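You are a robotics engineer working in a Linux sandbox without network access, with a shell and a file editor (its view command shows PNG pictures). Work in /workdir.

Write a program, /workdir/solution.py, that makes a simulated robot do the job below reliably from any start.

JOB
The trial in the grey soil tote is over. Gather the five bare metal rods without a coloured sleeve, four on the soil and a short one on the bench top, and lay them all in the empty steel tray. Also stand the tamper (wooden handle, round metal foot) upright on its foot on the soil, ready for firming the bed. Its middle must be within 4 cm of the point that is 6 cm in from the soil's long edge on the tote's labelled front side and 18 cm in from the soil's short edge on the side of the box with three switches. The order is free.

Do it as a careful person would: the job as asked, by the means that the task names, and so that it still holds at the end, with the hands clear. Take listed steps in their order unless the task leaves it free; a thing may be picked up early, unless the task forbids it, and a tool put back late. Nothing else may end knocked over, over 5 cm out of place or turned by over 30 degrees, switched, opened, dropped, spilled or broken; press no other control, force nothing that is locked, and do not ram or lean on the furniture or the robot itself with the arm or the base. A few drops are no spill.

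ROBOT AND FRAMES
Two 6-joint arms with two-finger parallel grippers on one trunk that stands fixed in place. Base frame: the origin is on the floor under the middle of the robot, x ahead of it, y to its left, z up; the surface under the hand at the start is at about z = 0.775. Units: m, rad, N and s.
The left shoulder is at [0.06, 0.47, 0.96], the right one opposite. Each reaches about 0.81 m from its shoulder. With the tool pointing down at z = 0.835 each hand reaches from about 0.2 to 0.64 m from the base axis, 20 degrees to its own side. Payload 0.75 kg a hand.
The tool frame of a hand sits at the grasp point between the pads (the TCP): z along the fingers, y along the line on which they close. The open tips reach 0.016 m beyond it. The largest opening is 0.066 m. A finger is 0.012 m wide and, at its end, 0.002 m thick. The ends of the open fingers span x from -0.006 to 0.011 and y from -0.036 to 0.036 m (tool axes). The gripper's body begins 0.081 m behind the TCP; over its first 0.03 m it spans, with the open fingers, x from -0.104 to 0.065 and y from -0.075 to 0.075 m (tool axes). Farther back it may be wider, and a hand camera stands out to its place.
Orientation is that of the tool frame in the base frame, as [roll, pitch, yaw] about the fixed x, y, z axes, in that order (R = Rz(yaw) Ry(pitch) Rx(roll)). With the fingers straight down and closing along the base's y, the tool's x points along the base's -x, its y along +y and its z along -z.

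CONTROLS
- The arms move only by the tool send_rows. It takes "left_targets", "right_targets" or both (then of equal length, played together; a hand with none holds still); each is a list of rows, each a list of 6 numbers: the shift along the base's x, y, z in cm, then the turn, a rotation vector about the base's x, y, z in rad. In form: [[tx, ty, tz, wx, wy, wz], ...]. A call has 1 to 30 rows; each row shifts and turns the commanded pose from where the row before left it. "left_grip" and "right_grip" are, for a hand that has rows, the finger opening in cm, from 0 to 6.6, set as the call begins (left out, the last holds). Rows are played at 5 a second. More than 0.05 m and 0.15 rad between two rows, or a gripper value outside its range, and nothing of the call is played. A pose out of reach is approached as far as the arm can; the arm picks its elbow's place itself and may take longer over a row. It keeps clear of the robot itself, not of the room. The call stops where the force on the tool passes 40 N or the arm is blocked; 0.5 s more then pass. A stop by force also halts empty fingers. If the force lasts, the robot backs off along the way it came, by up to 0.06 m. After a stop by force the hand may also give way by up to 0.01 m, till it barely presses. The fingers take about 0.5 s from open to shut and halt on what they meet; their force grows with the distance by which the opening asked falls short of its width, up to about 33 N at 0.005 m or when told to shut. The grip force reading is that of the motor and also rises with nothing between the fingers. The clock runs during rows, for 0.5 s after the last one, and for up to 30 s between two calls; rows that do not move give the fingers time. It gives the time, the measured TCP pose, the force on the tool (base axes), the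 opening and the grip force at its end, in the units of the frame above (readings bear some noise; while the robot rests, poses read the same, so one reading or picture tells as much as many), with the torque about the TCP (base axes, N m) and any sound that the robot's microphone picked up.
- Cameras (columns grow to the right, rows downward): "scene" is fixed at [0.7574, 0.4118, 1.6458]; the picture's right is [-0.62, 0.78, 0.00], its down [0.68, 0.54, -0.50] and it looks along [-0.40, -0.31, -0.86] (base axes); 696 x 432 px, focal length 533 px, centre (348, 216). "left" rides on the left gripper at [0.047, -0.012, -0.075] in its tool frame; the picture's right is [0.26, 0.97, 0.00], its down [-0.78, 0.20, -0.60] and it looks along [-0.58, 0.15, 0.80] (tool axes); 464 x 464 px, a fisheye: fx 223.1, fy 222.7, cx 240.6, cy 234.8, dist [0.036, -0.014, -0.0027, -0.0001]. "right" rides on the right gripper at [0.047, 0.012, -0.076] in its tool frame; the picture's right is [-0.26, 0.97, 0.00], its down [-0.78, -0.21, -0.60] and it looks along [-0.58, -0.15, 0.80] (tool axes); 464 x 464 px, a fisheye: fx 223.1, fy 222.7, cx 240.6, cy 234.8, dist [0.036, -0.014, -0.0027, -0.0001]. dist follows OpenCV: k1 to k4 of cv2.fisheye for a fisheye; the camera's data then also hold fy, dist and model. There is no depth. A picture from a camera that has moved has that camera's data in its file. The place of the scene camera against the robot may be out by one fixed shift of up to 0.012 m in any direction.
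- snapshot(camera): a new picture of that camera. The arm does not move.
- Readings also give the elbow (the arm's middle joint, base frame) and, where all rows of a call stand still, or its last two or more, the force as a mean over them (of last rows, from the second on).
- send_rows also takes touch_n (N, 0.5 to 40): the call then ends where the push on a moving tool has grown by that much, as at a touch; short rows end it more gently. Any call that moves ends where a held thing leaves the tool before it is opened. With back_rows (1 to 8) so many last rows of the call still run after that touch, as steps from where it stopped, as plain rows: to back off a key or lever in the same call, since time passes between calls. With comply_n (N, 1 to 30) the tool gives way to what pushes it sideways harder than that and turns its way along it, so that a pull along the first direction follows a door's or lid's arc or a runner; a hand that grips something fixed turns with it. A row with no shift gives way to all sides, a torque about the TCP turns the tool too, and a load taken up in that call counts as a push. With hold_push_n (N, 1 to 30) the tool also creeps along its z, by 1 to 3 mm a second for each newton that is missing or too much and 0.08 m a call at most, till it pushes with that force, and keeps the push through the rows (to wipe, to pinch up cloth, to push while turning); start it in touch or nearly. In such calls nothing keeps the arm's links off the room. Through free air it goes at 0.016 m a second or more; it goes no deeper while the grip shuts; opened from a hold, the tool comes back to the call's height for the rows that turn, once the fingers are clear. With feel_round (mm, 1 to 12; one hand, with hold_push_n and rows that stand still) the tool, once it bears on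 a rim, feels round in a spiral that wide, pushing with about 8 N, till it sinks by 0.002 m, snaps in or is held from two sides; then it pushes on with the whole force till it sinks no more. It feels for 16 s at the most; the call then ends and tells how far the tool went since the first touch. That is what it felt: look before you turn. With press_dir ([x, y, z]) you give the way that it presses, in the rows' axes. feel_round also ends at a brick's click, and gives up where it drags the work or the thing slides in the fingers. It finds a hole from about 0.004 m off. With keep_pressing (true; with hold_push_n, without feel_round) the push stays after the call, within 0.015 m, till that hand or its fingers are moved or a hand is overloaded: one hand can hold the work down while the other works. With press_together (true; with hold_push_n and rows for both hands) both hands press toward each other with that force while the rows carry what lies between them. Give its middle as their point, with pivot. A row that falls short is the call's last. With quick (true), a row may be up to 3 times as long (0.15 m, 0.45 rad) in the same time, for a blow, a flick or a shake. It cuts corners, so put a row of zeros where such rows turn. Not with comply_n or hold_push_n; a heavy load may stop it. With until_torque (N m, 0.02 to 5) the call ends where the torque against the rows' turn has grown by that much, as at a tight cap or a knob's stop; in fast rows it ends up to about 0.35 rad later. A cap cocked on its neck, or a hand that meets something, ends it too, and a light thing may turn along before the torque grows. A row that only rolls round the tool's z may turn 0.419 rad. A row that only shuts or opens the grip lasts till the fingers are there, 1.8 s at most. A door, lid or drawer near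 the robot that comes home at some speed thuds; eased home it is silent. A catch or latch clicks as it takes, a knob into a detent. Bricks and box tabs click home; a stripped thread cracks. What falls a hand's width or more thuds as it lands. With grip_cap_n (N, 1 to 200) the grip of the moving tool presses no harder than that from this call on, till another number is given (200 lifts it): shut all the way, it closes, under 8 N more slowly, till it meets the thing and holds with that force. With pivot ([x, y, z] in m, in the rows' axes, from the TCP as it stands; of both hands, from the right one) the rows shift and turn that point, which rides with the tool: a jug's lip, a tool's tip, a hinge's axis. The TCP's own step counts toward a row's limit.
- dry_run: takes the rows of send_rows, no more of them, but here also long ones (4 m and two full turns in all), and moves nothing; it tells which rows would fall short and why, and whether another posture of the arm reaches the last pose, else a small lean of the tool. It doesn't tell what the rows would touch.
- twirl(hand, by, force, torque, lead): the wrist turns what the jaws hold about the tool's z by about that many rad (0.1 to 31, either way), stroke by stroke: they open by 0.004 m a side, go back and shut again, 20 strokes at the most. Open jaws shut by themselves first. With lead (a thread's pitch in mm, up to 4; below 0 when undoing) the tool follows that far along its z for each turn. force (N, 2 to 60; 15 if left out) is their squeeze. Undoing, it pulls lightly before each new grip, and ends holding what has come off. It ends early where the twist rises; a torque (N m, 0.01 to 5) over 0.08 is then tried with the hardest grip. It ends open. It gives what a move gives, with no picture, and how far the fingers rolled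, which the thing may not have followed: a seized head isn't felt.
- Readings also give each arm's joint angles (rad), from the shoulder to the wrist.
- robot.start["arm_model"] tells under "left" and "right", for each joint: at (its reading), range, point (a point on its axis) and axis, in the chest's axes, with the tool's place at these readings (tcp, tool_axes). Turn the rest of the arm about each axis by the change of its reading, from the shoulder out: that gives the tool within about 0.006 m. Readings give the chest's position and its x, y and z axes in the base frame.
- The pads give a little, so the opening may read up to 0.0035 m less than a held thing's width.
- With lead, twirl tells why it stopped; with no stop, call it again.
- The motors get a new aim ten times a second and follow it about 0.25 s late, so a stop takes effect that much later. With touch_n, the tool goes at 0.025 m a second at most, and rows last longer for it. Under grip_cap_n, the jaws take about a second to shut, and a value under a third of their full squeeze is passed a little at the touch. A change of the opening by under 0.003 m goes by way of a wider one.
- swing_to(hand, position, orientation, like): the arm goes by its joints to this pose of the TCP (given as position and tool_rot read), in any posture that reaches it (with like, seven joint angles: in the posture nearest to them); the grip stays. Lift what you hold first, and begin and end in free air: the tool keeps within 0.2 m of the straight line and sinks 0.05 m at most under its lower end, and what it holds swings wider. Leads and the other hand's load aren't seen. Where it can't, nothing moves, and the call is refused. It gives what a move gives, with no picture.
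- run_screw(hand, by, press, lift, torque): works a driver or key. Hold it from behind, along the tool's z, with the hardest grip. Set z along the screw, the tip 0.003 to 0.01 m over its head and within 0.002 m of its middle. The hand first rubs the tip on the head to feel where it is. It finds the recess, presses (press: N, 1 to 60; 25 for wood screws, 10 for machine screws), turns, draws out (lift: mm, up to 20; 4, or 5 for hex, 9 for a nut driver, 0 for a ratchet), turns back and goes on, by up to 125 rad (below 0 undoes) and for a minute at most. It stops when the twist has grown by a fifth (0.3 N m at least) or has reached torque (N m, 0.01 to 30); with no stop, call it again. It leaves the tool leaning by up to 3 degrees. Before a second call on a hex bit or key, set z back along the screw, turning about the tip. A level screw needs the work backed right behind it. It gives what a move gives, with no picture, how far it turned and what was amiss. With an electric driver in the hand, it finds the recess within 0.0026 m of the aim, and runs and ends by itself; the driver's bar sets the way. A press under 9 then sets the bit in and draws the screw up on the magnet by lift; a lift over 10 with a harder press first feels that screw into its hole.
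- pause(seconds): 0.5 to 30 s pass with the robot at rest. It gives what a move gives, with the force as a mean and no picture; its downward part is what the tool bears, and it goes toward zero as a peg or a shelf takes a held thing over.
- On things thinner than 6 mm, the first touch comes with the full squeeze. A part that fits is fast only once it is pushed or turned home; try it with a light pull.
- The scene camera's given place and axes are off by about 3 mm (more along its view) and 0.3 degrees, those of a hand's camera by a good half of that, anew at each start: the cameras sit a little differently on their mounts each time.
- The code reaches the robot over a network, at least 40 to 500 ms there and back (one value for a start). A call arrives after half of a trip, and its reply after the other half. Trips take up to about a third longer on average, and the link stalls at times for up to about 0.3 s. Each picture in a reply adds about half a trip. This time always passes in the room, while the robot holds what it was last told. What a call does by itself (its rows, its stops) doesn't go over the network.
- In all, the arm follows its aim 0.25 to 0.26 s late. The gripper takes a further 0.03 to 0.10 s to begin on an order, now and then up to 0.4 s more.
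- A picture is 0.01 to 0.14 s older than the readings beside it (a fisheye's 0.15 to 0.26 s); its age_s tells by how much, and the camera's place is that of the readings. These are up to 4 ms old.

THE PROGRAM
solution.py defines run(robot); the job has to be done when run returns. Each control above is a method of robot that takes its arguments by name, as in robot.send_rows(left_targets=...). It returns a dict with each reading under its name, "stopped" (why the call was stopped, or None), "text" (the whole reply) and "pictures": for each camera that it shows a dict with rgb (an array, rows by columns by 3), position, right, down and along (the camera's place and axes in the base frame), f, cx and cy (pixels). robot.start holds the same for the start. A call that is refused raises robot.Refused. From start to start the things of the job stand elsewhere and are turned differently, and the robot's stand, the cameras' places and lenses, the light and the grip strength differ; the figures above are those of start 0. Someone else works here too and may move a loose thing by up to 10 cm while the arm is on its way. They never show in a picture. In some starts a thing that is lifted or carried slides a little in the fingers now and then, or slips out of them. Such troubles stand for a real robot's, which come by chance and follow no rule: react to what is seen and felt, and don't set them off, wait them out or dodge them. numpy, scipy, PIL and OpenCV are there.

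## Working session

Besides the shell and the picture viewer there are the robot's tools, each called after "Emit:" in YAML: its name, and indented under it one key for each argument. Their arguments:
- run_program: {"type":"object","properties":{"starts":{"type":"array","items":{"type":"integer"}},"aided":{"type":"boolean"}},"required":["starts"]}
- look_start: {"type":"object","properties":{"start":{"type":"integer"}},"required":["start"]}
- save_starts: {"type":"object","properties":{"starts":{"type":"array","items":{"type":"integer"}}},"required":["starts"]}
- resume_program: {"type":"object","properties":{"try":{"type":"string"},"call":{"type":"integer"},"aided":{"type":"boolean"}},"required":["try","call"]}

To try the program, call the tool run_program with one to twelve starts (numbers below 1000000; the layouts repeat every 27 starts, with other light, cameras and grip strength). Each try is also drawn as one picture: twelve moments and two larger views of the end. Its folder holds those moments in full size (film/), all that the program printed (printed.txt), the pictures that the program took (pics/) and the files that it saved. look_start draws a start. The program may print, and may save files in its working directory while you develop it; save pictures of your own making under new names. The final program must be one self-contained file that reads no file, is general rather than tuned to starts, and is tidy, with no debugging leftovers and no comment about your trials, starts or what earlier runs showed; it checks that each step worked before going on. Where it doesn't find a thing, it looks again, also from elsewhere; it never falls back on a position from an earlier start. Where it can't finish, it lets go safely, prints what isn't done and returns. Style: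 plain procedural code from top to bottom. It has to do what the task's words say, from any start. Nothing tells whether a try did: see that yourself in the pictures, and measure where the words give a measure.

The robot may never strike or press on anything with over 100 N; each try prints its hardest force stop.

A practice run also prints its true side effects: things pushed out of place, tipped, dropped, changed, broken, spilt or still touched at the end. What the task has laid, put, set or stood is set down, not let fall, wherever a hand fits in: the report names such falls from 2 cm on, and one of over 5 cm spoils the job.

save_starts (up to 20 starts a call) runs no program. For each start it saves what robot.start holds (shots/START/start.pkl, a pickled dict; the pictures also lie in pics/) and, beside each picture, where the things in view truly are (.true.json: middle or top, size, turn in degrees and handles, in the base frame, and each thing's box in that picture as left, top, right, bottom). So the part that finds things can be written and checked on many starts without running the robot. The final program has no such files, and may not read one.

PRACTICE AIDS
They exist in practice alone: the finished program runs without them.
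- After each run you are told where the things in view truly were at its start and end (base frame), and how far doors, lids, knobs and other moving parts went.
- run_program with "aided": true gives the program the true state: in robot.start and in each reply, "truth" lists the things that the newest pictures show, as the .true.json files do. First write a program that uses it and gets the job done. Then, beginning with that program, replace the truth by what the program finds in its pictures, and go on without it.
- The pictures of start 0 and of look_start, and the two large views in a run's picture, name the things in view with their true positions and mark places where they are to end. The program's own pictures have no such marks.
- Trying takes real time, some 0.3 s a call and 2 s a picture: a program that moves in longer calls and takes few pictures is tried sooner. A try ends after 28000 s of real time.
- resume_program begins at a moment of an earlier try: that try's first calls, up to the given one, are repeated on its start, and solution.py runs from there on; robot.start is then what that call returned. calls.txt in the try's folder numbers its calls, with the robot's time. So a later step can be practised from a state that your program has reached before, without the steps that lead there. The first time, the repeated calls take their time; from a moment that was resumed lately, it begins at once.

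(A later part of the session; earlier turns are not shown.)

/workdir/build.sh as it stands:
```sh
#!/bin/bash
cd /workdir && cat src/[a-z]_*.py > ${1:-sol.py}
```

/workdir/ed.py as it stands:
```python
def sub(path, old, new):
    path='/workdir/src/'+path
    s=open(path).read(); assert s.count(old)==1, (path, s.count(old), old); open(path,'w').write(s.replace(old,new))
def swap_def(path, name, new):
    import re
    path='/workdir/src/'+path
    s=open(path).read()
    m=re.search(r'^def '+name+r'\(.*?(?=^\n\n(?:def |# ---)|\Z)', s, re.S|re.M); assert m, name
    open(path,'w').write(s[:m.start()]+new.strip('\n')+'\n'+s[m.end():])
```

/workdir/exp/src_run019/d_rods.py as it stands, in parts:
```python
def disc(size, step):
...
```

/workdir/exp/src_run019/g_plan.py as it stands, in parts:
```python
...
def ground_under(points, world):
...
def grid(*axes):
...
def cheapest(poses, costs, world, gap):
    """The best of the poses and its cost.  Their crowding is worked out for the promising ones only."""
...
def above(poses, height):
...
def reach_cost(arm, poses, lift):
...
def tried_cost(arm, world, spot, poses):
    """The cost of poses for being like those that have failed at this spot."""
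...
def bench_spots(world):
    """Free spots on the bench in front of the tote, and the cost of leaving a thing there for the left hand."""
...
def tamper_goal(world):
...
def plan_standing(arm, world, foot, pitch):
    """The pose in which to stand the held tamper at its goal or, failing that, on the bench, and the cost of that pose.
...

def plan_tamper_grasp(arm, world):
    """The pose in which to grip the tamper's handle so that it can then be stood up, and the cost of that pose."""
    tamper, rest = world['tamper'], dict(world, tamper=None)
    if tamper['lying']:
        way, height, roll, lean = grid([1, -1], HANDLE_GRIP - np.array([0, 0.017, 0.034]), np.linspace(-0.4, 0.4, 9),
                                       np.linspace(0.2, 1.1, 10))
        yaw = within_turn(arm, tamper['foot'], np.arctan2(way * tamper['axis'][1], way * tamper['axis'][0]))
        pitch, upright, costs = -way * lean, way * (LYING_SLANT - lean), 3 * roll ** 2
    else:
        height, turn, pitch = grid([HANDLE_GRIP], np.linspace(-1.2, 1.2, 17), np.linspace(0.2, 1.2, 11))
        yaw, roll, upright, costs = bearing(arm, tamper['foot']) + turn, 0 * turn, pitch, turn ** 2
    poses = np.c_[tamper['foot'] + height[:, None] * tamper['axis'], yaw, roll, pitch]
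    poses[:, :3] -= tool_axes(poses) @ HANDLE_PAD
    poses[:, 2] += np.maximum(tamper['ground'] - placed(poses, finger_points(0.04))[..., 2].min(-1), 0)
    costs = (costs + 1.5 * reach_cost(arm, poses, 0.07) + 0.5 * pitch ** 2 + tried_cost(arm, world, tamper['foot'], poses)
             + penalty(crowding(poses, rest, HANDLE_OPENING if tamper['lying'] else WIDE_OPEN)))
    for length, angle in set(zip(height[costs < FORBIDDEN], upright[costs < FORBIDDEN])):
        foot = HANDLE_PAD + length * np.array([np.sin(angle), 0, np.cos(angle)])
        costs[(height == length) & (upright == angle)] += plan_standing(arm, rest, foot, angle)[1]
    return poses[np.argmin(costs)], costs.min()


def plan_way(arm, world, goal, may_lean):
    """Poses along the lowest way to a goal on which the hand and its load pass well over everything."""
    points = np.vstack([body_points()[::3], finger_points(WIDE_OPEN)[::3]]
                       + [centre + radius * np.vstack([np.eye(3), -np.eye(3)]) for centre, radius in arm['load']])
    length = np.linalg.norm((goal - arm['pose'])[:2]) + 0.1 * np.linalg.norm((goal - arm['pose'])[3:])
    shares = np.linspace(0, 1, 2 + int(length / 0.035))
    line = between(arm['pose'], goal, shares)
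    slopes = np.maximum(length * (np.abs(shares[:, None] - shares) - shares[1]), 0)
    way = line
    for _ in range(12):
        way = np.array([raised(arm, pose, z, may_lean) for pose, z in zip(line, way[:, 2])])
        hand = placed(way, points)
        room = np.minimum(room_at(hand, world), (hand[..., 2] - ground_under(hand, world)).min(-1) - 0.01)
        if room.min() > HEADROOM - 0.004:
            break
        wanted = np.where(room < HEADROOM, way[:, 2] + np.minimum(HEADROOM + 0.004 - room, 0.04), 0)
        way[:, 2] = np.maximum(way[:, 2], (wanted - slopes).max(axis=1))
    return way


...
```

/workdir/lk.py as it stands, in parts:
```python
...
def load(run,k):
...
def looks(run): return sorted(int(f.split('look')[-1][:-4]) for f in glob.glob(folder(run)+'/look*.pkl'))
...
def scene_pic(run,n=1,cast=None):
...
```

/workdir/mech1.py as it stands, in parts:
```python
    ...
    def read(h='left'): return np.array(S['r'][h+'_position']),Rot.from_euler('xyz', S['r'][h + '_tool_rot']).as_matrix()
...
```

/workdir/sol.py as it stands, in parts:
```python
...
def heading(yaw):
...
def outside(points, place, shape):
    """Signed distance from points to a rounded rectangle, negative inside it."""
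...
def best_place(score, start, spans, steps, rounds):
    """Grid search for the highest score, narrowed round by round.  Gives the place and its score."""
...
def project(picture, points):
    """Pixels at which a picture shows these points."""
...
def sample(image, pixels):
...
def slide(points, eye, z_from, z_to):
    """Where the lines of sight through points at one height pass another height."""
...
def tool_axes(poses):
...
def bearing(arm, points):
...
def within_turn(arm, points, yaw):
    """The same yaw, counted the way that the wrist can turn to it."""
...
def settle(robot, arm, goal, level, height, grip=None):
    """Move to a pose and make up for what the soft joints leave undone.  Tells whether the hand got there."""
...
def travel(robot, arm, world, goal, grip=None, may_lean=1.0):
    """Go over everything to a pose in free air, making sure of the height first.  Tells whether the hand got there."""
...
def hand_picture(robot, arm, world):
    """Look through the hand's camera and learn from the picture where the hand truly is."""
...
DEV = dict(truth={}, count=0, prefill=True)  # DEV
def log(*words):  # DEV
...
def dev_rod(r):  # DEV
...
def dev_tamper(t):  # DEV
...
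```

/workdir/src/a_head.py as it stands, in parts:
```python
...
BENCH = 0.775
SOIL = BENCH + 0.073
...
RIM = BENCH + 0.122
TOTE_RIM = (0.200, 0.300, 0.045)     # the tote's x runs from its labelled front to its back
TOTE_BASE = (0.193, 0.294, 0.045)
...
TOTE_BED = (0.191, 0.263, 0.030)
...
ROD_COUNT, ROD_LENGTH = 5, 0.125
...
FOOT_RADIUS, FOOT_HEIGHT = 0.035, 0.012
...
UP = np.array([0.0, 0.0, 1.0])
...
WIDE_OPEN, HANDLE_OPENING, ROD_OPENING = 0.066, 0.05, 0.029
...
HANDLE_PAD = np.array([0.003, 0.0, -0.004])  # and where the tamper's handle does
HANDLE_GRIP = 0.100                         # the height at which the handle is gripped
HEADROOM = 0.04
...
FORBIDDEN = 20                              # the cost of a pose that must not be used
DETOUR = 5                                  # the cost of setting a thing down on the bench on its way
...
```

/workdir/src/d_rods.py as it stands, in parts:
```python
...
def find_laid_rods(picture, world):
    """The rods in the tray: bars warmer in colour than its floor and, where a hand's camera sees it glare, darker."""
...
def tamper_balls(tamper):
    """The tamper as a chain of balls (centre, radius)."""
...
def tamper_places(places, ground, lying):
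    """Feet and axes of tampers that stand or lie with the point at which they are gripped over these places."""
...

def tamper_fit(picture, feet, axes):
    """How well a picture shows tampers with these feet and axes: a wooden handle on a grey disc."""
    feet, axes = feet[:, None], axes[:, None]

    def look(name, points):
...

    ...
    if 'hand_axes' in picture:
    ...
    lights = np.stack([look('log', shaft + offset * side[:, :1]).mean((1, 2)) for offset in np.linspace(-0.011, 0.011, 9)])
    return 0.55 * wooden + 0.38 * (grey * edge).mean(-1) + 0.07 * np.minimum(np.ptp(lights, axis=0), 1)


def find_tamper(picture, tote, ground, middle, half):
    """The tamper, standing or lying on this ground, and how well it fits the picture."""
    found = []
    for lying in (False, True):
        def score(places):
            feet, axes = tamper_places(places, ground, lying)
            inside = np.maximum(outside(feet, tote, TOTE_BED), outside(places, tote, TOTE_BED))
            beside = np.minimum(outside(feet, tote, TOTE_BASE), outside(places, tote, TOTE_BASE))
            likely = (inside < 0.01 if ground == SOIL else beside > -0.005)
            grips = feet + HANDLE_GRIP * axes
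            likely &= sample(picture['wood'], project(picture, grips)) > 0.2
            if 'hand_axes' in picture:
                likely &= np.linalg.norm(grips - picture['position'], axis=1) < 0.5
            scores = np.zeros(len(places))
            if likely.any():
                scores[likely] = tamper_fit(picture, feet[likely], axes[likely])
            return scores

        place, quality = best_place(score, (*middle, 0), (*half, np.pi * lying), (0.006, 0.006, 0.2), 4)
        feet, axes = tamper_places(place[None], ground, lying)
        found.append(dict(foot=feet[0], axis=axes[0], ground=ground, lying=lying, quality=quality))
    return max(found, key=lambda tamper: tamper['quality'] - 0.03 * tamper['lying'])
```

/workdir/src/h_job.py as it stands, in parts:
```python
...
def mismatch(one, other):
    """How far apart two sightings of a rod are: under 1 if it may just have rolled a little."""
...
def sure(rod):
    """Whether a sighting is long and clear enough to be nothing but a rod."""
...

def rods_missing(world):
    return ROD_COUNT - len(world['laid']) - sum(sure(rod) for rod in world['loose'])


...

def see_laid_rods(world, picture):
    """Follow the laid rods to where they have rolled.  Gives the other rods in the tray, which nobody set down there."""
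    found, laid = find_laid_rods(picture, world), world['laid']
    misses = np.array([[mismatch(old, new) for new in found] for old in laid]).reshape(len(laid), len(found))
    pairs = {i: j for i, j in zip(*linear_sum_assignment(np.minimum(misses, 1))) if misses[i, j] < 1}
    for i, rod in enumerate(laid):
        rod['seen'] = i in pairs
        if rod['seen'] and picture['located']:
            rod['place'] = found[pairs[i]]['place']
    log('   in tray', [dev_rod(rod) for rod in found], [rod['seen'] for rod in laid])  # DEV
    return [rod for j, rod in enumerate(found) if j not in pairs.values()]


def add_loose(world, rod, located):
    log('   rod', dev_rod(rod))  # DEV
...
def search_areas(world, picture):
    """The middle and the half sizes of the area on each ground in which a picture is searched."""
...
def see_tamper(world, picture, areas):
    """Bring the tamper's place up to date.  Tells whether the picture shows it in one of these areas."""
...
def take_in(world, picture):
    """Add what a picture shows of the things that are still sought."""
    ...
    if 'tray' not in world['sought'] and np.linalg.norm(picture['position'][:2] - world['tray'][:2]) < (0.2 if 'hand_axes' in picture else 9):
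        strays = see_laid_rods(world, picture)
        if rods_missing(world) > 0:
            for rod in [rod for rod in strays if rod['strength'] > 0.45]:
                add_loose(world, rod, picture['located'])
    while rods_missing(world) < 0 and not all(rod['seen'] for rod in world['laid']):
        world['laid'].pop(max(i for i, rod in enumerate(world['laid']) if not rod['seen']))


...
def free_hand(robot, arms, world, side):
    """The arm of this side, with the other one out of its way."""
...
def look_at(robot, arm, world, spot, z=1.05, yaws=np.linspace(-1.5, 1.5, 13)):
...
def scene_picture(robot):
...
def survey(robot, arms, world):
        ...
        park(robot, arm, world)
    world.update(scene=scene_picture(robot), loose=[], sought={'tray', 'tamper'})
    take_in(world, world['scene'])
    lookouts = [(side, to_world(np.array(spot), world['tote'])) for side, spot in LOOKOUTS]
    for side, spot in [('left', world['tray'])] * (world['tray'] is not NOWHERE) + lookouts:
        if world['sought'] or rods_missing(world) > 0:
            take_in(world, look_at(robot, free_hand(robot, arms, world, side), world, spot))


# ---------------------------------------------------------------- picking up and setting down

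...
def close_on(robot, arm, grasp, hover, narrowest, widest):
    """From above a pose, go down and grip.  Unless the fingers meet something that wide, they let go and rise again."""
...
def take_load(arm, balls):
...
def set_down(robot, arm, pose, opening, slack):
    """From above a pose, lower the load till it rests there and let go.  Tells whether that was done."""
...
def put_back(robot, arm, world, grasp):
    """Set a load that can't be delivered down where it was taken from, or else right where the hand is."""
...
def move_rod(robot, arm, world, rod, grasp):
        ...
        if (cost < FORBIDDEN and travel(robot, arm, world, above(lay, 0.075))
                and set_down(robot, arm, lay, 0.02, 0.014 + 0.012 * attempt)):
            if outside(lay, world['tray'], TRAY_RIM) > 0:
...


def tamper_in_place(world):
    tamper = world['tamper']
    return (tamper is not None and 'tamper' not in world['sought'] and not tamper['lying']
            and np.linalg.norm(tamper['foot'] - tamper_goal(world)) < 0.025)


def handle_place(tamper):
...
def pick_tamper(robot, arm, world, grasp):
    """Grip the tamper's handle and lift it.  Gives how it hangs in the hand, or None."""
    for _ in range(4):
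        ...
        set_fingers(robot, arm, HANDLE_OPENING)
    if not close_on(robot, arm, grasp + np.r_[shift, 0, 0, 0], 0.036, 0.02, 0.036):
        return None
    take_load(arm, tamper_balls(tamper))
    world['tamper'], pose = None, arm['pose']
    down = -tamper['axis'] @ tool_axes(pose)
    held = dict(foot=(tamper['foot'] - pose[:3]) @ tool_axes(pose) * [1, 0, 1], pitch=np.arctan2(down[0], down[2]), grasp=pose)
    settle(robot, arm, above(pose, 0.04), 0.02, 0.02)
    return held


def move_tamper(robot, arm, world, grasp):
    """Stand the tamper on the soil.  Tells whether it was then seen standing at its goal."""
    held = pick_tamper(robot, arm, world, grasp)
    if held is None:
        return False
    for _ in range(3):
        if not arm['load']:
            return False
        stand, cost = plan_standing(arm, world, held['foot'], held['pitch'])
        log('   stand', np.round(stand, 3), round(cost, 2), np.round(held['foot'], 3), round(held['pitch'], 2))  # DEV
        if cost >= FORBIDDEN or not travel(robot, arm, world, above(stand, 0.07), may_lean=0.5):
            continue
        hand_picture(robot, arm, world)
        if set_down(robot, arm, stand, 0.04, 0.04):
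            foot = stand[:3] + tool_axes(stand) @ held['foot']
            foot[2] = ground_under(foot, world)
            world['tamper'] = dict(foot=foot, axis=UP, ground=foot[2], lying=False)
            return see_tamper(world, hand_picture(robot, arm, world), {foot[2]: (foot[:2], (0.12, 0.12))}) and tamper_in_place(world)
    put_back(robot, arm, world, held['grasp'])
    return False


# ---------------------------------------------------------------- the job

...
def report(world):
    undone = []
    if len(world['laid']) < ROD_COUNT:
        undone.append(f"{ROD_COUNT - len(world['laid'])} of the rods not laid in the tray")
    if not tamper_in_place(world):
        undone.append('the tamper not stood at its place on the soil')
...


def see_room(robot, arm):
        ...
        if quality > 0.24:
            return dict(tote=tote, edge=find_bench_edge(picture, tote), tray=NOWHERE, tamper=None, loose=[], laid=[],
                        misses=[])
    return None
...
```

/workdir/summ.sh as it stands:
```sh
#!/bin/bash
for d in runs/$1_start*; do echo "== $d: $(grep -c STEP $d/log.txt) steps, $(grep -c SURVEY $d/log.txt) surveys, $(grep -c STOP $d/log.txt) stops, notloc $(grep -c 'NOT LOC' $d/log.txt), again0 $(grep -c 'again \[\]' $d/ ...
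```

```bash
cd /workdir && cp -r src exp/src_run021 && python3 - <<'E'
from ed import *
sub('a_head.py',"HANDLE_GRIP = 0.100 ","FOOT_PAD = np.array([0.003, 0.0, 0.028])    # and the middle of its foot, when it is taken by that\nHANDLE_GRIP = 0.100 ")
# --- tamper hidden by the tote
sub('d_rods.py','''def tamper_fit(picture, feet, axes):
    """How well a picture shows tampers with these feet and axes: a wooden handle on a grey disc."""
''','''def tamper_fit(picture, feet, axes):
    """How well a picture shows tampers with these feet and axes: the wooden handle, and the grey disc and shaft."""
''')
sub('d_rods.py',"""    return 0.55 * wooden + 0.38 * (grey * edge).mean(-1) + 0.07 * np.minimum(np.ptp(lights, axis=0), 1)
""","""    return 0.55 * wooden, 0.38 * (grey * edge).mean(-1) + 0.07 * np.minimum(np.ptp(lights, axis=0), 1)
""")
swap_def('d_rods.py','find_tamper','''
def find_tamper(picture, tote, ground, middle, half):
    """The tamper, standing or lying on this ground, and how well it fits the picture."""
    def in_sight(points):
        past_rim = slide(points, picture['position'], points[:, 2:], np.maximum(points[:, 2:], RIM))
        return (outside(past_rim, tote, TOTE_RIM) > -0.005) | (ground == SOIL)

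    found = []
    for lying in (False, True):
        def score(places):
            feet, axes = tamper_places(places, ground, lying)
            inside = np.maximum(outside(feet, tote, TOTE_BED), outside(places, tote, TOTE_BED))
            beside = np.minimum(outside(feet, tote, TOTE_BASE), outside(places, tote, TOTE_BASE))
            likely = (inside < 0.01 if ground == SOIL else beside > -0.005)
            grips = feet + HANDLE_GRIP * axes
            likely &= (sample(picture['wood'], project(picture, grips)) > 0.2) & in_sight(grips + 0.015 * UP)
            if 'hand_axes' in picture:
                likely &= np.linalg.norm(grips - picture['position'], axis=1) < 0.5
            scores = np.zeros(len(places))
            if likely.any():
                wood, metal = tamper_fit(picture, feet[likely], axes[likely])
                scores[likely] = wood + metal * in_sight(feet[likely] + 0.015 * UP)
            return scores

        place, quality = best_place(score, (*middle, 0), (*half, np.pi * lying), (0.006, 0.006, 0.2), 4)
        feet, axes = tamper_places(place[None], ground, lying)
        found.append(dict(foot=feet[0], axis=axes[0], ground=ground, lying=lying, quality=quality))
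    return max(found, key=lambda tamper: tamper['quality'] - 0.03 * tamper['lying'])
''')
# --- foot grasp
sub('g_plan.py','''def plan_tamper_grasp(arm, world):
    """The pose in which to grip the tamper's handle''','''def plan_handle_grasp(arm, world):
    """The pose in which to grip the tamper's handle''')
sub('g_plan.py','''def plan_way(''','''def poses_at_foot(arm, feet, axes, way, pitch):
    """Poses with the pads on the two faces of a lying tamper's foot.  way tells if the tool's y runs up its axis."""
    closing = way[:, None] * axes
    yaw = within_turn(arm, feet, np.arctan2(-closing[:, 0], closing[:, 1]))
    poses = np.c_[feet + FOOT_HEIGHT / 2 * axes, yaw, np.arcsin(closing[:, 2]), pitch]
    poses[:, :3] -= tool_axes(poses) @ FOOT_PAD
    return poses


def plan_turning(arm, world, way):
    """The pose in which to lay the tamper, held by its foot, on the bench, handle toward the left arm.  And its cost."""
    spots, detour = bench_spots(world)
    k, turn, pitch = grid(np.arange(len(spots)), np.linspace(-0.6, 0.6, 5), np.linspace(-0.9, 0.9, 7))
    yaw = bearing(dict(side='left'), spots[k]) + np.pi + turn
    feet, axes = tamper_places(np.c_[spots[k] + 0.035 * heading(yaw), yaw], BENCH, True)
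    poses = poses_at_foot(arm, feet, axes, way + 0 * turn, pitch)
    return cheapest(poses, detour[k] + reach_cost(arm, poses, 0.08) + 2 * turn ** 2 + pitch ** 2, world, HANDLE_OPENING)


def plan_foot_grasp(arm, world):
    """The pose in which to take a lying tamper by its foot, to lay it where its handle can be gripped.  And its cost."""
    tamper, rest = world['tamper'], dict(world, tamper=None)
    way, pitch = grid([1, -1], np.linspace(-1, 1, 21))
    poses = poses_at_foot(arm, *[np.tile(tamper[part], (len(way), 1)) for part in ('foot', 'axis')], way, pitch)
    costs = (3 + 1.5 * reach_cost(arm, poses, 0.07) + pitch ** 2 + tried_cost(arm, world, tamper['foot'], poses)
             + np.where(way > 0, plan_turning(arm, world, 1)[1], plan_turning(arm, world, -1)[1]))
    return cheapest(poses, costs, rest, HANDLE_OPENING)


def plan_tamper_grasp(arm, world):
    plans = [plan_handle_grasp(arm, world)]
    if world['tamper']['lying'] and plans[0][1] > DETOUR:
        plans.append(plan_foot_grasp(arm, world))
    return min(plans, key=lambda plan: plan[1])


def plan_tamper_rest(arm, world, held):
    """The pose in which to set the held tamper down, and its cost."""
    if held['by_foot']:
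        return plan_turning(arm, world, np.sign(held['axis'][1]))
    return plan_standing(arm, world, held['foot'], np.arctan2(-held['axis'][0], -held['axis'][2]))


def plan_way(''')
sub('h_job.py',"""    if not close_on(robot, arm, grasp + np.r_[shift, 0, 0, 0], 0.036, 0.02, 0.036):
        return None
    take_load(arm, tamper_balls(tamper))
    world['tamper'], pose = None, arm['pose']
    down = -tamper['axis'] @ tool_axes(pose)
    held = dict(foot=(tamper['foot'] - pose[:3]) @ tool_axes(pose) * [1, 0, 1], pitch=np.arctan2(down[0], down[2]), grasp=pose)
    settle(robot, arm, above(pose, 0.04), 0.02, 0.02)
    return held
""","""    by_foot = abs(tamper['axis'] @ tool_axes(grasp)[:, 1]) > 0.7
    shift = tamper['foot'] - before['foot'] if by_foot else shift
    if not close_on(robot, arm, grasp + np.r_[shift, 0, 0, 0], 0.036, *((0.007, 0.018) if by_foot else (0.02, 0.036))):
        return None
    take_load(arm, tamper_balls(tamper))
    world.update(tamper=None, stood=False)
    pose, axes = arm['pose'], tool_axes(arm['pose'])
    settle(robot, arm, above(pose, 0.04), 0.02, 0.02)
    return dict(foot=(tamper['foot'] - pose[:3]) @ axes * [1, 0, 1], axis=tamper['axis'] @ axes, by_foot=by_foot, grasp=pose)
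""")
sub('h_job.py','''"""Grip the tamper's handle and lift it.''','''"""Grip the tamper and lift it.''')
swap_def('h_job.py','move_tamper','''
def move_tamper(robot, arm, world, grasp):
    """Stand the tamper on the soil.  Tells whether it was then seen standing at its goal."""
    held = pick_tamper(robot, arm, world, grasp)
    if held is None:
        return False
    for _ in range(3):
        if not arm['load']:
            return False
        rest, cost = plan_tamper_rest(arm, world, held)
        log('   stand', np.round(rest, 3), round(cost, 2), np.round(held['foot'], 3), np.round(held['axis'], 2))  # DEV
        if cost >= FORBIDDEN or not travel(robot, arm, world, above(rest, 0.07), may_lean=0.5):
            continue
        hand_picture(robot, arm, world)
        if set_down(robot, arm, rest, 0.04, 0.04):
            foot, axis = rest[:3] + tool_axes(rest) @ held['foot'], tool_axes(rest) @ held['axis']
            ground = float(ground_under(foot, world))
            world.update(tamper=dict(foot=foot, axis=axis, ground=ground, lying=held['by_foot']), stood=ground == SOIL)
            area = {ground: (handle_place(world['tamper'])[:2], (0.12, 0.12))}
            return see_tamper(world, hand_picture(robot, arm, world), area) and tamper_in_place(world)
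    put_back(robot, arm, world, held['grasp'])
    return False
''')
swap_def('h_job.py','tamper_in_place','''
def tamper_in_place(world):
    """Whether the tamper was set down on the soil, not dropped there, and is seen standing at its goal."""
    return (world['stood'] and 'tamper' not in world['sought'] and not world['tamper']['lying']
            and np.linalg.norm(world['tamper']['foot'] - tamper_goal(world)) < 0.025)
''')
sub('h_job.py',"""tamper=None, loose=[], laid=[],
                        misses=[])""","""tamper=None, stood=False,
                        loose=[], laid=[], misses=[])""")
# --- laid rods
swap_def('h_job.py','see_laid_rods','''
def see_laid_rods(world, picture):
    """Follow the laid rods to where they have rolled.  Gives the other rods in the tray, which nobody set down there."""
    found, laid = find_laid_rods(picture, world), world['laid']
    misses = np.array([[mismatch(old, new) for new in found] for old in laid]).reshape(len(laid), len(found))
    pairs = {i: j for i, j in zip(*linear_sum_assignment(np.minimum(misses, 1))) if misses[i, j] < 1}
    others = [j for j, rod in enumerate(found) if j not in pairs.values() and rod['strength'] > 0.62]
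    if len(others) <= len(laid) - len(pairs):
        pairs.update(zip([i for i in range(len(laid)) if i not in pairs], others))
    for i, j in pairs.items():
        laid[i].update(seen=True, place=found[j]['place'] if picture['located'] else laid[i]['place'])
    log('   in tray', [dev_rod(rod) for rod in found], [rod['seen'] for rod in laid])  # DEV
    return [found[j] for j in others if j not in pairs.values()]
''')
sub('h_job.py',"""        strays = see_laid_rods(world, picture)
        if rods_missing(world) > 0:
            for rod in [rod for rod in strays if rod['strength'] > 0.45]:
                add_loose(world, rod, picture['located'])
    while rods_missing(world) < 0 and not all(rod['seen'] for rod in world['laid']):
        world['laid'].pop(max(i for i, rod in enumerate(world['laid']) if not rod['seen']))
""","""        for rod in see_laid_rods(world, picture):
            if rods_missing(world) > 0:
                add_loose(world, rod, picture['located'])
""")
sub('h_job.py',"""def rods_missing(world):
    return ROD_COUNT - len(world['laid']) - sum(sure(rod) for rod in world['loose'])
""","""def rods_missing(world):
    return ROD_COUNT - sum(rod['seen'] for rod in world['laid']) - sum(sure(rod) for rod in world['loose'])
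""")
sub('h_job.py',"""    world.update(scene=scene_picture(robot), loose=[], sought={'tray', 'tamper'})
""","""    world.update(scene=scene_picture(robot), loose=[], sought={'tray', 'tamper'})
    for rod in world['laid']:
        rod['seen'] = False
""")
sub('h_job.py',"""            take_in(world, look_at(robot, free_hand(robot, arms, world, side), world, spot))
""","""            take_in(world, look_at(robot, free_hand(robot, arms, world, side), world, spot))
    world['laid'].sort(key=lambda rod: not rod['seen'])
    del world['laid'][ROD_COUNT - sum(sure(rod) and rods_missing(world) >= 0 for rod in world['loose']):]
""")
sub('h_job.py',"set_down(robot, arm, lay, 0.02, ","set_down(robot, arm, lay, 0.014, ")
sub('h_job.py',"""    if len(world['laid']) < ROD_COUNT:
        undone.append(f"{ROD_COUNT - len(world['laid'])} of the rods not laid in the tray")
""","""    laid = sum(rod['seen'] for rod in world['laid'])
    if laid < ROD_COUNT:
        undone.append(f'{ROD_COUNT - laid} of the rods not seen laid in the tray')
""")
E
./build.sh; python3 - <<'E'
exec(open('/workdir/lk.py').read())
def arm0(side): return dict(side=side,wrist_offset=np.zeros(3),load=[])
for run in ('021_start32','021_start37','021_start33'):
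    d=load(run,looks(run)[-1]); w=d['world']; p=scene_pic(run,-1); w['misses']=[]; w['loose']=[]
    t=max([find_tamper(p,w['tote'],g,*a) for g,a in search_areas(w,p).items()],key=lambda t:t['quality']); print(run,dev_tamper(t),t['quality'])
    if t['quality']>0.44: w['tamper']=t
    for side in ('left','right'):
        t0=time.time(); print('  ',side,plan_handle_grasp(arm0(side),w),plan_foot_grasp(arm0(side),w),plan_turning(arm0(side),w,1),plan_turning(arm0(side),w,-1),'%.1f'%(time.time()-t0))
E
```

```text
021_start32 ([586. 140. 885.] [ 0.02 -0.99 -0.16]) 0.7874401807785034
   left (array([ 0.589,  0.079,  0.873,  1.592, -0.4  ,  0.2  ]), np.float64(62.77524762151518)) (array([ 0.568,  0.131,  0.905, -3.121, -0.159, -0.6  ]), np.float64(10.822268609158415)) (array([ 0.343, -0.08 ,  0.832,  1.002, -0.159, -0.6  ]), np.float64(7.235815816238528)) (array([ 0.34 , -0.084,  0.835, -2.14 ,  0.159,  0.6  ]), np.float64(7.235815816238528)) 0.3
   right (array([ 0.588,  0.046,  0.873,  1.592, -0.4  ,  1.   ]), np.float64(55.461873978534925)) (array([ 0.561,  0.132,  0.896,  3.162, -0.159, -1.   ]), inf) (array([ 0.311, -0.114,  0.839,  0.402, -0.159, -0.   ]), np.float64(6.155815816238528)) (array([ 0.306, -0.116,  0.839,  3.543,  0.159, -0.   ]), np.float64(6.155815816238528)) 0.3
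021_start37 ([ 504. -114.  812.] [ 0.07  0.98 -0.16]) 0.7600771188735962
   left (array([ 0.512, -0.015,  0.797,  1.5  , -0.3  , -0.5  ]), np.float64(22.18639732152086)) (array([ 0.479, -0.105,  0.823, -3.212,  0.159, -1.   ]), inf) (array([ 0.433,  0.357,  0.839,  1.27 , -0.159, -0.   ]), np.float64(5.0)) (array([ 0.401,  0.35 ,  0.839, -1.9  ,  0.159, -0.   ]), np.float64(5.0)) 0.3
   right (array([ 0.509, -0.053,  0.8  , -1.642,  0.4  ,  0.2  ]), np.float64(54.471666936065084)) (array([ 0.493, -0.103,  0.836,  3.071,  0.159, -0.3  ]), np.float64(8.854625071425772)) (array([ 0.313, -0.097,  0.839,  0.415, -0.159, -0.   ]), np.float64(5.76228554908435)) (array([ 0.308, -0.099,  0.839,  3.557,  0.159, -0.   ]), np.float64(5.76228554908435)) 0.4
021_start33 ([ 342. -230.  775.] [0. 0. 1.]) 0.37930405139923096
   left (array([ 0.342, -0.195,  0.8  ,  1.742, -0.4  ,  0.2  ]), np.float64(85.99609630505797)) (array([ 0.307, -0.147,  0.823, -2.971, -0.159, -1.   ]), inf) (array([ 0.518,  0.452,  0.839,  1.526, -0.159, -0.   ]), np.float64(5.0)) (array([ 0.518,  0.446,  0.839, -1.616,  0.159, -0.   ]), np.float64(5.0)) 0.3
   right (array([ 0.347, -0.233,  0.791, -1.4  ,  0.   , -0.3  ]), np.float64(5.3165457496713096)) (array([ 0.329, -0.145,  0.839,  3.312, -0.159,  0.   ]), np.float64(8.169632893084689)) (array([ 0.402, -0.015,  0.838,  0.623, -0.159,  0.3  ]), np.float64(5.169291252216227)) (array([ 0.397, -0.018,  0.836,  3.765,  0.159, -0.3  ]), np.float64(5.243710682531752)) 2.7
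```

```bash
cd /workdir && python3 - <<'E'
from ed import *
sub('h_job.py',"""    world['laid'].sort(key=lambda rod: not rod['seen'])
    del world['laid'][ROD_COUNT - sum(sure(rod) and rods_missing(world) >= 0 for rod in world['loose']):]
""","""    hidden = [rod for rod in world['laid'] if not rod['seen']][:max(rods_missing(world), 0)]
    world['laid'] = [rod for rod in world['laid'] if rod['seen']] + hidden
""")
E
./build.sh && cp sol.py solution.py; for s in 32 33 36 37; do grep -A1 "DROP tamper" runs/021_start$s/log.txt | tail -1 | cut -c1-60; done; tail -12 runs/021_start32/calls.txt | cut -c1-100; for s in 32 33 36 37; do t=$(grep -A1 "DROP tamper" runs/021_start$s/log.txt | tail -1 | awk '{print $1}'); grep " $t" runs/021_start$s/calls.txt | cut -c1-80; done
```

```text
  296.6 l n2 [ 603  201 1038] [-27   0  36] L0.550 F [ 2 -1 
  380.7 l n2 [ 307 -107  940] [-67   0  35] L0.529 F [-2  1 
  304.1 l n2 [ 611  255 1012] [-39   0  40] L0.514 F [-18   
  378.0 l n2 [ 472  -53 1034] [-71   0  58] L0.528 F [ 16 -1
162 283.4 s send_rows
163 284.8 s send_rows
164 286.3 s send_rows
165 287.5 s send_rows
166 288.9 s send_rows
167 292.7 s send_rows
168 293.8 s send_rows
169 295.5 s send_rows
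170 296.6 s send_rows
171 299.9 s send_rows
172 301.6 s send_rows
173 301.7 s snapshot
170 296.6 s send_rows
224 380.7 s send_rows
174 304.1 s send_rows
216 378.0 s send_rows
```

Emit:
resume_program:
  try: "021_start32"
  call: 170
  aided: true

```text
start 32: the program ran to its end; ended at 508 s after 111 calls; force stops 1, the hardest at 40 N; side effects: tamper was dropped, not set down; soil tamper was let fall 7 cm into its place; picture: runs/022_start32/film.png
truly, at the start (base frame, m): top metal rod middle [0.622, 0.256, 0.856], turned -87.0 degrees; steel tray top [0.327, 0.199, 0.778], turned -85.0 degrees; thick metal rod middle [0.625, 0.201, 0.857], turned -92.0 degrees; long metal rod middle [0.63, 0.14, 0.858], turned -86.0 degrees; bottom metal rod middle [0.626, 0.108, 0.857], turned -91.0 degrees; short metal rod middle [0.394, -0.067, 0.785], turned -90.0 degrees; soil tamper middle [0.264, -0.116, 0.842], turned -161.0 degrees; near soil patch top [0.605, 0.21, 0.848], turned -90.0 degrees; steel tray middle [0.327, 0.199, 0.787], turned -85.0 degrees
truly, at the end (base frame, m): top metal rod middle [0.316, 0.29, 0.789], turned -85.0 degrees; steel tray top [0.329, 0.188, 0.778], turned -85.0 degrees; thick metal rod middle [0.333, 0.245, 0.791], turned 93.0 degrees; long metal rod middle [0.329, 0.191, 0.791], turned 94.0 degrees; bottom metal rod middle [0.334, 0.145, 0.789], turned 95.0 degrees; short metal rod middle [0.331, 0.099, 0.789], turned -85.0 degrees; soil tamper middle [0.609, 0.206, 0.914], turned 59.0 degrees; near soil patch top [0.605, 0.21, 0.848], turned -90.0 degrees
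Done: the rods lie in the tray and the tamper stands on the soil.
```

Emit:
resume_program:
  try: "021_start33"
  call: 224
  aided: true

```text
start 33: the program ran to its end; ended at 516 s after 82 calls; force stops 0; side effects: none; picture: runs/023_start33/film.png
truly, at the start (base frame, m): top metal rod middle [0.672, 0.306, 0.856], turned -87.0 degrees; steel tray top [0.39, 0.246, 0.778], turned 170.0 degrees; thick metal rod middle [0.675, 0.251, 0.857], turned -92.0 degrees; long metal rod middle [0.68, 0.19, 0.858], turned -86.0 degrees; bottom metal rod middle [0.676, 0.158, 0.857], turned -91.0 degrees; short metal rod middle [0.444, -0.017, 0.785], turned -90.0 degrees; soil tamper middle [0.304, -0.095, 0.842], turned 76.0 degrees; near soil patch top [0.655, 0.26, 0.848], turned -90.0 degrees; steel tray middle [0.39, 0.246, 0.787], turned 170.0 degrees; sleeved rod middle [0.76, -0.47, 0.855], turned 60.0 degrees; sleeved rod middle [0.76, -0.35, 0.855], turned -40.0 degrees
truly, at the end (base frame, m): top metal rod middle [0.289, 0.268, 0.789], turned -10.0 degrees; steel tray top [0.381, 0.248, 0.778], turned 170.0 degrees; thick metal rod middle [0.343, 0.256, 0.791], turned 168.0 degrees; long metal rod middle [0.446, 0.24, 0.791], turned 166.0 degrees; bottom metal rod middle [0.388, 0.249, 0.789], turned -11.0 degrees; short metal rod middle [0.503, 0.228, 0.789], turned 170.0 degrees; soil tamper middle [0.659, 0.264, 0.914], turned -179.0 degrees; near soil patch top [0.655, 0.26, 0.848], turned -90.0 degrees; steel tray middle [0.381, 0.248, 0.787], turned 170.0 degrees
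truly, parts that move: high spot switch turns from -18 (shut) to 18 (open) degrees: 18 at the start, 18 to 18 on the way, 18 at the end; light bar switch turns from -18 (shut) to 18 (open) degrees: 18 at the start, 18 to 18 on the way, 18 at the end
Done: the rods lie in the tray and the tamper stands on the soil.
```

Emit:
resume_program:
  try: "021_start36"
  call: 174
  aided: true

```text
start 36: the program ran to its end; ended at 356 s after 34 calls; force stops 0; side effects: tamper was dropped, not set down; soil tamper was let fall 9 cm into its place; picture: runs/024_start36/film.png
truly, at the start (base frame, m): top metal rod middle [0.622, 0.306, 0.856], turned -87.0 degrees; steel tray top [0.37, 0.229, 0.778], turned -75.0 degrees; thick metal rod middle [0.625, 0.251, 0.857], turned -92.0 degrees; long metal rod middle [0.63, 0.19, 0.858], turned -86.0 degrees; bottom metal rod middle [0.626, 0.158, 0.857], turned -91.0 degrees; short metal rod middle [0.394, -0.017, 0.785], turned -90.0 degrees; soil tamper middle [0.303, -0.141, 0.842], turned -105.0 degrees; near soil patch top [0.605, 0.26, 0.848], turned -90.0 degrees; steel tray middle [0.37, 0.229, 0.787], turned -75.0 degrees; soil probe middle [0.61, 0.6, 0.785], turned 0.0 degrees
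truly, at the end (base frame, m): top metal rod middle [0.342, 0.325, 0.789], turned -84.0 degrees; steel tray top [0.37, 0.225, 0.778], turned -75.0 degrees; thick metal rod middle [0.352, 0.283, 0.791], turned -76.0 degrees; long metal rod middle [0.376, 0.226, 0.791], turned 103.0 degrees; bottom metal rod middle [0.381, 0.19, 0.789], turned -75.0 degrees; short metal rod middle [0.389, 0.148, 0.789], turned -74.0 degrees; soil tamper middle [0.61, 0.259, 0.914], turned -73.0 degrees; near soil patch top [0.605, 0.26, 0.848], turned -90.0 degrees
truly, parts that move: light bar switch turns from -18 (shut) to 18 (open) degrees: 18 at the start, 18 to 18 on the way, 18 at the end
Done: the rods lie in the tray and the tamper stands on the soil.
```

Emit:
resume_program:
  try: "021_start37"
  call: 216
  aided: true

```text
start 37: the program ran to its end; ended at 794 s after 233 calls; force stops 2, the hardest at 40 N; side effects: none; picture: runs/025_start37/film.png
truly, at the start (base frame, m): top metal rod middle [0.622, 0.255, 0.856], turned -87.0 degrees; steel tray top [0.343, 0.174, 0.778], turned -7.0 degrees; thick metal rod middle [0.625, 0.201, 0.857], turned -92.0 degrees; long metal rod middle [0.63, 0.14, 0.858], turned -86.0 degrees; bottom metal rod middle [0.626, 0.107, 0.857], turned -91.0 degrees; short metal rod middle [0.394, -0.064, 0.785], turned -90.0 degrees; soil tamper middle [0.374, -0.17, 0.842], turned 180.0 degrees; near soil patch top [0.605, 0.21, 0.848], turned -90.0 degrees; steel tray middle [0.343, 0.174, 0.787], turned -7.0 degrees
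truly, at the end (base frame, m): top metal rod middle [0.24, 0.194, 0.789], turned 168.0 degrees; steel tray top [0.345, 0.174, 0.778], turned -7.0 degrees; thick metal rod middle [0.435, 0.202, 0.791], turned 30.0 degrees; long metal rod middle [0.447, 0.184, 0.808], turned -36.0 degrees; bottom metal rod middle [0.276, 0.181, 0.789], turned -8.0 degrees; short metal rod middle [0.344, 0.18, 0.789], turned 173.0 degrees; soil tamper middle [0.613, 0.196, 0.915], turned -139.0 degrees; near soil patch top [0.605, 0.21, 0.848], turned -90.0 degrees
truly, parts that move: high spot switch turns from -18 (shut) to 18 (open) degrees: 18 at the start, 18 to 18 on the way, 18 at the end; light bar switch turns from -18 (shut) to 18 (open) degrees: 18 at the start, 18 to 18 on the way, 18 at the end
Done: the rods lie in the tray and the tamper stands on the soil.
```

```bash
cd /workdir && ./summ.sh 022; ./summ.sh 025; grep -v "in tray\|TRUE .* rod" runs/022_start32/log.txt | cut -c1-150 | sed -n 8,130p
```

```text
== runs/022_start32: 6 steps, 6 surveys, 0 stops, notloc 2, again0 0,    tote [0.737 0.085 0.002] 0.49 
== runs/025_start37: 6 steps, 5 surveys, 2 stops, notloc 2, again0 0,    tote [ 0.74   0.068 -0.005] 0.61 
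58:  442.0 r n7 [493 -95 886] [ -3 -10  28] L0.563 F [6 7 2] g13.7  STOP row 5 (right hand): the force on the tool passed its limit  
276:  757.8 l n2 [291 -41 798] [-135    1    0] L0.538 F [ 1 -2 -1] g22.8  STOP row 1 (left hand): the force on the tool passed its limit a 
  301.6 l n14 [ 276  580 1077] [0 0 0] L0.400 F [11  5  4] g66.0   
   tote [0.737 0.085 0.002] 0.49
   tray [ 0.322  0.18  -1.482] 0.91
   tray [ 0.322  0.18  -1.485] 0.93
   tamper ([585. 140. 885.] [ 0.02 -0.99 -0.16]) 0.848 0.78
STEP left tamper [0.572 0.13  0.908 0.021 0.159 0.6  ] 10.86
  312.2 l n18 [ 537  108 1040] [ 2 10 35] L0.588 F [-20  23  -8] g66.0   
      look1 off [ -8.6 -10.1   7.5] slack [-0.  -1.3  1.1] (112, 125) 
   tamper ([586. 139. 885.] [-0.03 -0.99 -0.16]) 0.848 0.65
  315.4 l n2 [ 529   98 1048] [ 0 10 35] L0.590 F [-19  21  -9] g49.9   
  317.7 l n8 [572 122 948] [ 1  9 34] L0.571 F [ 2 -3  8] g49.9   
  319.5 l n6 [571 129 906] [ 1  9 34] L0.556 F [ 2 -2  5] g49.9   
   down [-2.  -0.2 -2.8 -6.9 -7.  -1.6]
  321.4 l n2 [572 131 902] [ 1  9 34] L0.556 F [-9  9  4] g13.2   
          TRUE soil tamper [593.  80. 869. 167.  98.]
  322.9 l n4 [570 133 920] [ 1 11 32] L0.564 F [-8  8 -8] g13.2   
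          TRUE soil tamper [592.  82. 884. 165. 101.]
  324.1 l n3 [572 132 928] [ 1 10 33] L0.566 F [  3  -2 -11] g13.2   
          TRUE soil tamper [594.  81. 894. 166. 100.]
   stand [ 0.266 -0.117  0.836 -3.34   0.159 -0.3  ] 7.21 [-0.002  0.     0.024] [ 0.04 -1.   -0.03]
  325.7 l n4 [576 129 990] [ 1  7 37] L0.571 F [ 6 -3 -9] g13.2   
          TRUE soil tamper [599.  76. 960. 168.  97.]
  326.9 l n3 [ 561  120 1007] [-7  9 35] L0.567 F [ 24 -22   2] g13.2   
          TRUE soil tamper [575.  67. 974. 158.  99.]
  333.2 l n28 [ 263 -112  933] [-190    9  -14] L0.585 F [-8 30 -6] g13.2   
          TRUE soil tamper [283. -51. 894. -11.  98.]
  334.4 l n3 [ 266 -118  911] [-192    9  -17] L0.580 F [ 1 -4  4] g13.2   
          TRUE soil tamper [290. -59. 872. -12.  98.]
      look2 off [ -9.1 -16.3   6.8] slack [ 0.4 -1.1  1. ] (111, 111) 
  337.7 l n4 [ 263 -115  857] [-192    8  -17] L0.563 F [  3 -12   0] g13.2   
          TRUE soil tamper [287. -49. 820. -13.  98.]
  338.8 l n2 [ 267 -114  857] [-191    9  -17] L0.563 F [ 2 -7 -4] g13.2   
          TRUE soil tamper [290. -48. 819. -12.  98.]
  339.8 l n2 [ 267 -116  862] [-191    9  -17] L0.565 F [-3  9 -8] g13.2   
          TRUE soil tamper [289. -50. 824. -12.  98.]
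  343.3 l n14 [ 268 -120  841] [-191   11  -18] L0.559 F [0 0 4] g13.2 HP  
          TRUE soil tamper [291. -54. 802. -12. 100.]
  345.4 l n7 [ 268 -121  839] [-192   11  -18] L0.558 F [-1 -2 10] g13.2 HP  
  347.4 l n7 [ 268 -121  839] [-192   11  -18] L0.558 F [-4  6  9] g13.2 HP  
   down [  2.2  -4.2   3.   -4.8  31.7 -18.6]
  348.3 l n1 [ 268 -121  839] [-192   11  -18] L0.558 F [-1 -1  8] g13.2   
  349.5 l n3 [ 268 -120  838] [-191   11  -18] L0.558 F [ 0 -1  4] g53.4   
          TRUE soil tamper [294. -56. 800. -12.  99.]
  351.2 l n5 [ 269 -104  879] [-191    8  -17] L0.558 F [  0  -1 -10] g53.4   
      look3 off [-10.  -16.2   5.7] slack [ 0.6 -1.   1. ] (107, 107) 
   tamper ([ 271. -132.  812.] [ 0.24  0.96 -0.16]) 0.775 0.6
SURVEY
  354.1 l n2 [ 269 -105  907] [-191    8  -17] L0.566 F [ 0  0 -9] g53.4   
  360.4 l n28 [ 272  552 1106] [-6  3  0] L0.418 F [-9 -5 -9] g53.4   
  361.6 l n3 [ 269  558 1077] [-6  0  1] L0.396 F [ 0 -1  6] g53.4   
  362.7 l n2 [ 269  579 1076] [-1  0  0] L0.403 F [-9 -6 -8] g65.6   
   tray [ 0.322  0.18  -1.485] 0.93
   tamper ([ 274. -132.  812.] [ 0.22  0.96 -0.16]) 0.775 0.63
STEP left tamper [ 0.295 -0.035  0.791  1.35   0.    -0.5  ] 0.2
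  370.4 l n19 [302  -2 926] [ 78  -1 -28] L0.475 F [-9 13  1] g65.6   
      look4 off [ -9.7 -12.    4.7] slack [ 0.9 -1.2  0.6] (108, 118) 
   tamper ([315.  92. 812.] [-0.15 -0.98 -0.16]) 0.775 0.32
SURVEY
  376.6 l n18 [ 270  546 1077] [ 4  0 -1] L0.396 F [-7 -4 -8] g65.6   
  377.7 l n2 [ 269  579 1080] [0 0 0] L0.405 F [-8 -6 -6] g65.6   
   tray [ 0.322  0.18  -1.485] 0.93
   tamper ([ 274. -132.  812.] [ 0.22  0.96 -0.16]) 0.775 0.63
STEP left tamper [ 0.296 -0.033  0.791  1.35   0.    -0.2  ] 2.28
  385.3 l n19 [302 -15 931] [ 77  -2 -11] L0.531 F [-10  18  -2] g65.6   
      look5 off [-10.  -14.6   5.4] slack [ 0.7 -1.1  0.7] (84, 92) 
   tamper ([300. -28. 775.] [0. 0. 1.]) 0.775 0.42
SURVEY
  391.5 l n18 [ 270  548 1077] [4 1 0] L0.394 F [-9 -4 -8] g65.6   
  392.6 l n2 [ 270  580 1079] [0 0 0] L0.405 F [-7 -5 -8] g65.6   
   tray [ 0.322  0.18  -1.482] 0.93
   tamper ([ 274. -131.  812.] [ 0.22  0.96 -0.16]) 0.775 0.63
STEP left tamper [ 0.294 -0.033  0.797  1.35   0.3   -0.5  ] 4.51
  400.3 l n19 [340 -11 930] [ 78  15 -28] L0.543 F [-15  15  -1] g65.6   
      look6 off [ -8.1 -12.4   2.6] slack [ 0.8 -1.3  0.7] (97, 100) 
   tamper ([ 283. -134.  812.] [ 0.17  0.97 -0.16]) 0.775 0.42
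SURVEY
  406.5 l n18 [ 274  548 1071] [ 4  1 -2] L0.397 F [ 1  0 -8] g65.6   
  407.6 l n2 [ 267  580 1084] [0 0 0] L0.407 F [-7 -6 -7] g65.6   
   tray [ 0.322  0.18  -1.482] 0.93
   tamper ([ 274. -132.  812.] [ 0.22  0.96 -0.16]) 0.775 0.63
STEP right tamper [ 0.296 -0.033  0.791  1.35   0.    -0.2  ] 6.4
  416.2 r n18 [297 -24 932] [ 77   0 -12] L0.570 F [-12 -23  -5] g66.0   
      look7 off [-11.5 -17.3   7.8] slack [ 4.3  0.8 -1.7] (134, 141) 
   tamper ([ 275. -135.  812.] [ 0.19  0.97 -0.16]) 0.775 0.88
  419.6 r n2 [286 -41 940] [ 79   4 -12] L0.570 F [-4 -9  1] g49.9   
  421.9 r n8 [295 -36 831] [ 76   0 -11] L0.551 F [3 6 5] g49.9   
  423.7 r n6 [295 -36 797] [ 77   0 -11] L0.549 F [ 5  9 19] g50.5   
   down [0.4 0.1 5.8 1.7 2.2 0.3]
  425.0 r n2 [292 -34 797] [ 77   0 -11] L0.549 F [ 3  9 17] g28.1   
  426.4 r n4 [288 -45 800] [ 77   1 -14] L0.549 F [ -2  -2 -10] g28.1   
          TRUE soil tamper [290. -66. 802. -13.  98.]
  427.9 r n4 [293 -33 835] [ 78   0 -12] L0.554 F [  0  -2 -11] g28.1   
          TRUE soil tamper [295. -56. 831. -12.  90.]
   stand [ 0.289 -0.068  0.878  2.108  0.     1.533] 6.38 [ 0.103 -0.     0.006] [-1.    0.02 -0.04]
  429.2 r n3 [294 -31 866] [ 78   0 -12] L0.562 F [ -1  -2 -12] g28.1   
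          TRUE soil tamper [297. -53. 862. -12.  90.]
  433.8 r n20 [289 -61 975] [113   1  93] L0.410 F [-2  0  3] g27.7   
          TRUE soil tamper [315. -42. 946.  31.  15.]
  436.7 r n72 [292 -61 966] [112 -38  91] L0.408 F [ 3  3 -5] g27.7   
          TRUE soil tamper [339. -35. 945.  32.  42.]
  437.5 r n72 [291 -61 964] [112 -39  90] L0.408 F [-1 -2 -7] g27.7   
  440.5 r n72 [289 -65 960] [119   2  87] L0.426 F [-13  -8   2] g27.7   
          TRUE soil tamper [314. -49. 931.  37.   9.]
  441.6 r n2 [289 -67 948] [121   1  88] L0.431 F [-14  -7   2] g27.7   
          TRUE soil tamper [314. -50. 919.  39.  10.]
      look8 off [-11.5 -17.3   7.8] slack [ 4.3  0.8 -1.7] 0 NOT LOCATED
  444.5 r n4 [287 -69 909] [121   0  88] L0.432 F [-10  -7   4] g27.7   
          TRUE soil tamper [314. -50. 879.  39.  10.]
  448.4 r n16 [288 -67 878] [120   0  88] L0.437 F [-10  -6  10] g28.1 HP  
          TRUE soil tamper [315. -49. 847.  38.   9.]
   down [-0.5  0.6  0.  -7.6 -5.6  1.1]
  449.3 r n1 [288 -67 878] [120   0  88] L0.437 F [-6 -2  6] g28.1   
  450.6 r n3 [288 -67 877] [120   0  88] L0.437 F [0 0 1] g66.0   
          TRUE soil tamper [312. -28. 842.  21.   0.]
  452.3 r n5 [290 -67 936] [121   1  88] L0.432 F [ 12  10 -10] g66.0   
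      look9 off [-11.5 -17.3   7.8] slack [ 4.3  0.8 -1.7] 0 NOT LOCATED
   tamper ([277. -22. 775.] [0. 0. 1.]) 0.775 0.62
SURVEY
  455.0 r n2 [290 -67 965] [121   1  88] L0.432 F [ 6  6 -8] g66.0   
  460.6 r n25 [ 272 -527 1086] [ 9 10 -5] L0.405 F [ 2  1 -7] g66.0   
  461.9 r n3 [ 273 -529 1079] [ 5  2 -1] L0.387 F [11 -3  7] g66.0   
  462.9 r n2 [ 270 -548 1080] [0 0 0] L0.385 F [12 -1  7] g66.0   
   tray [ 0.322  0.18  -1.485] 0.93
```

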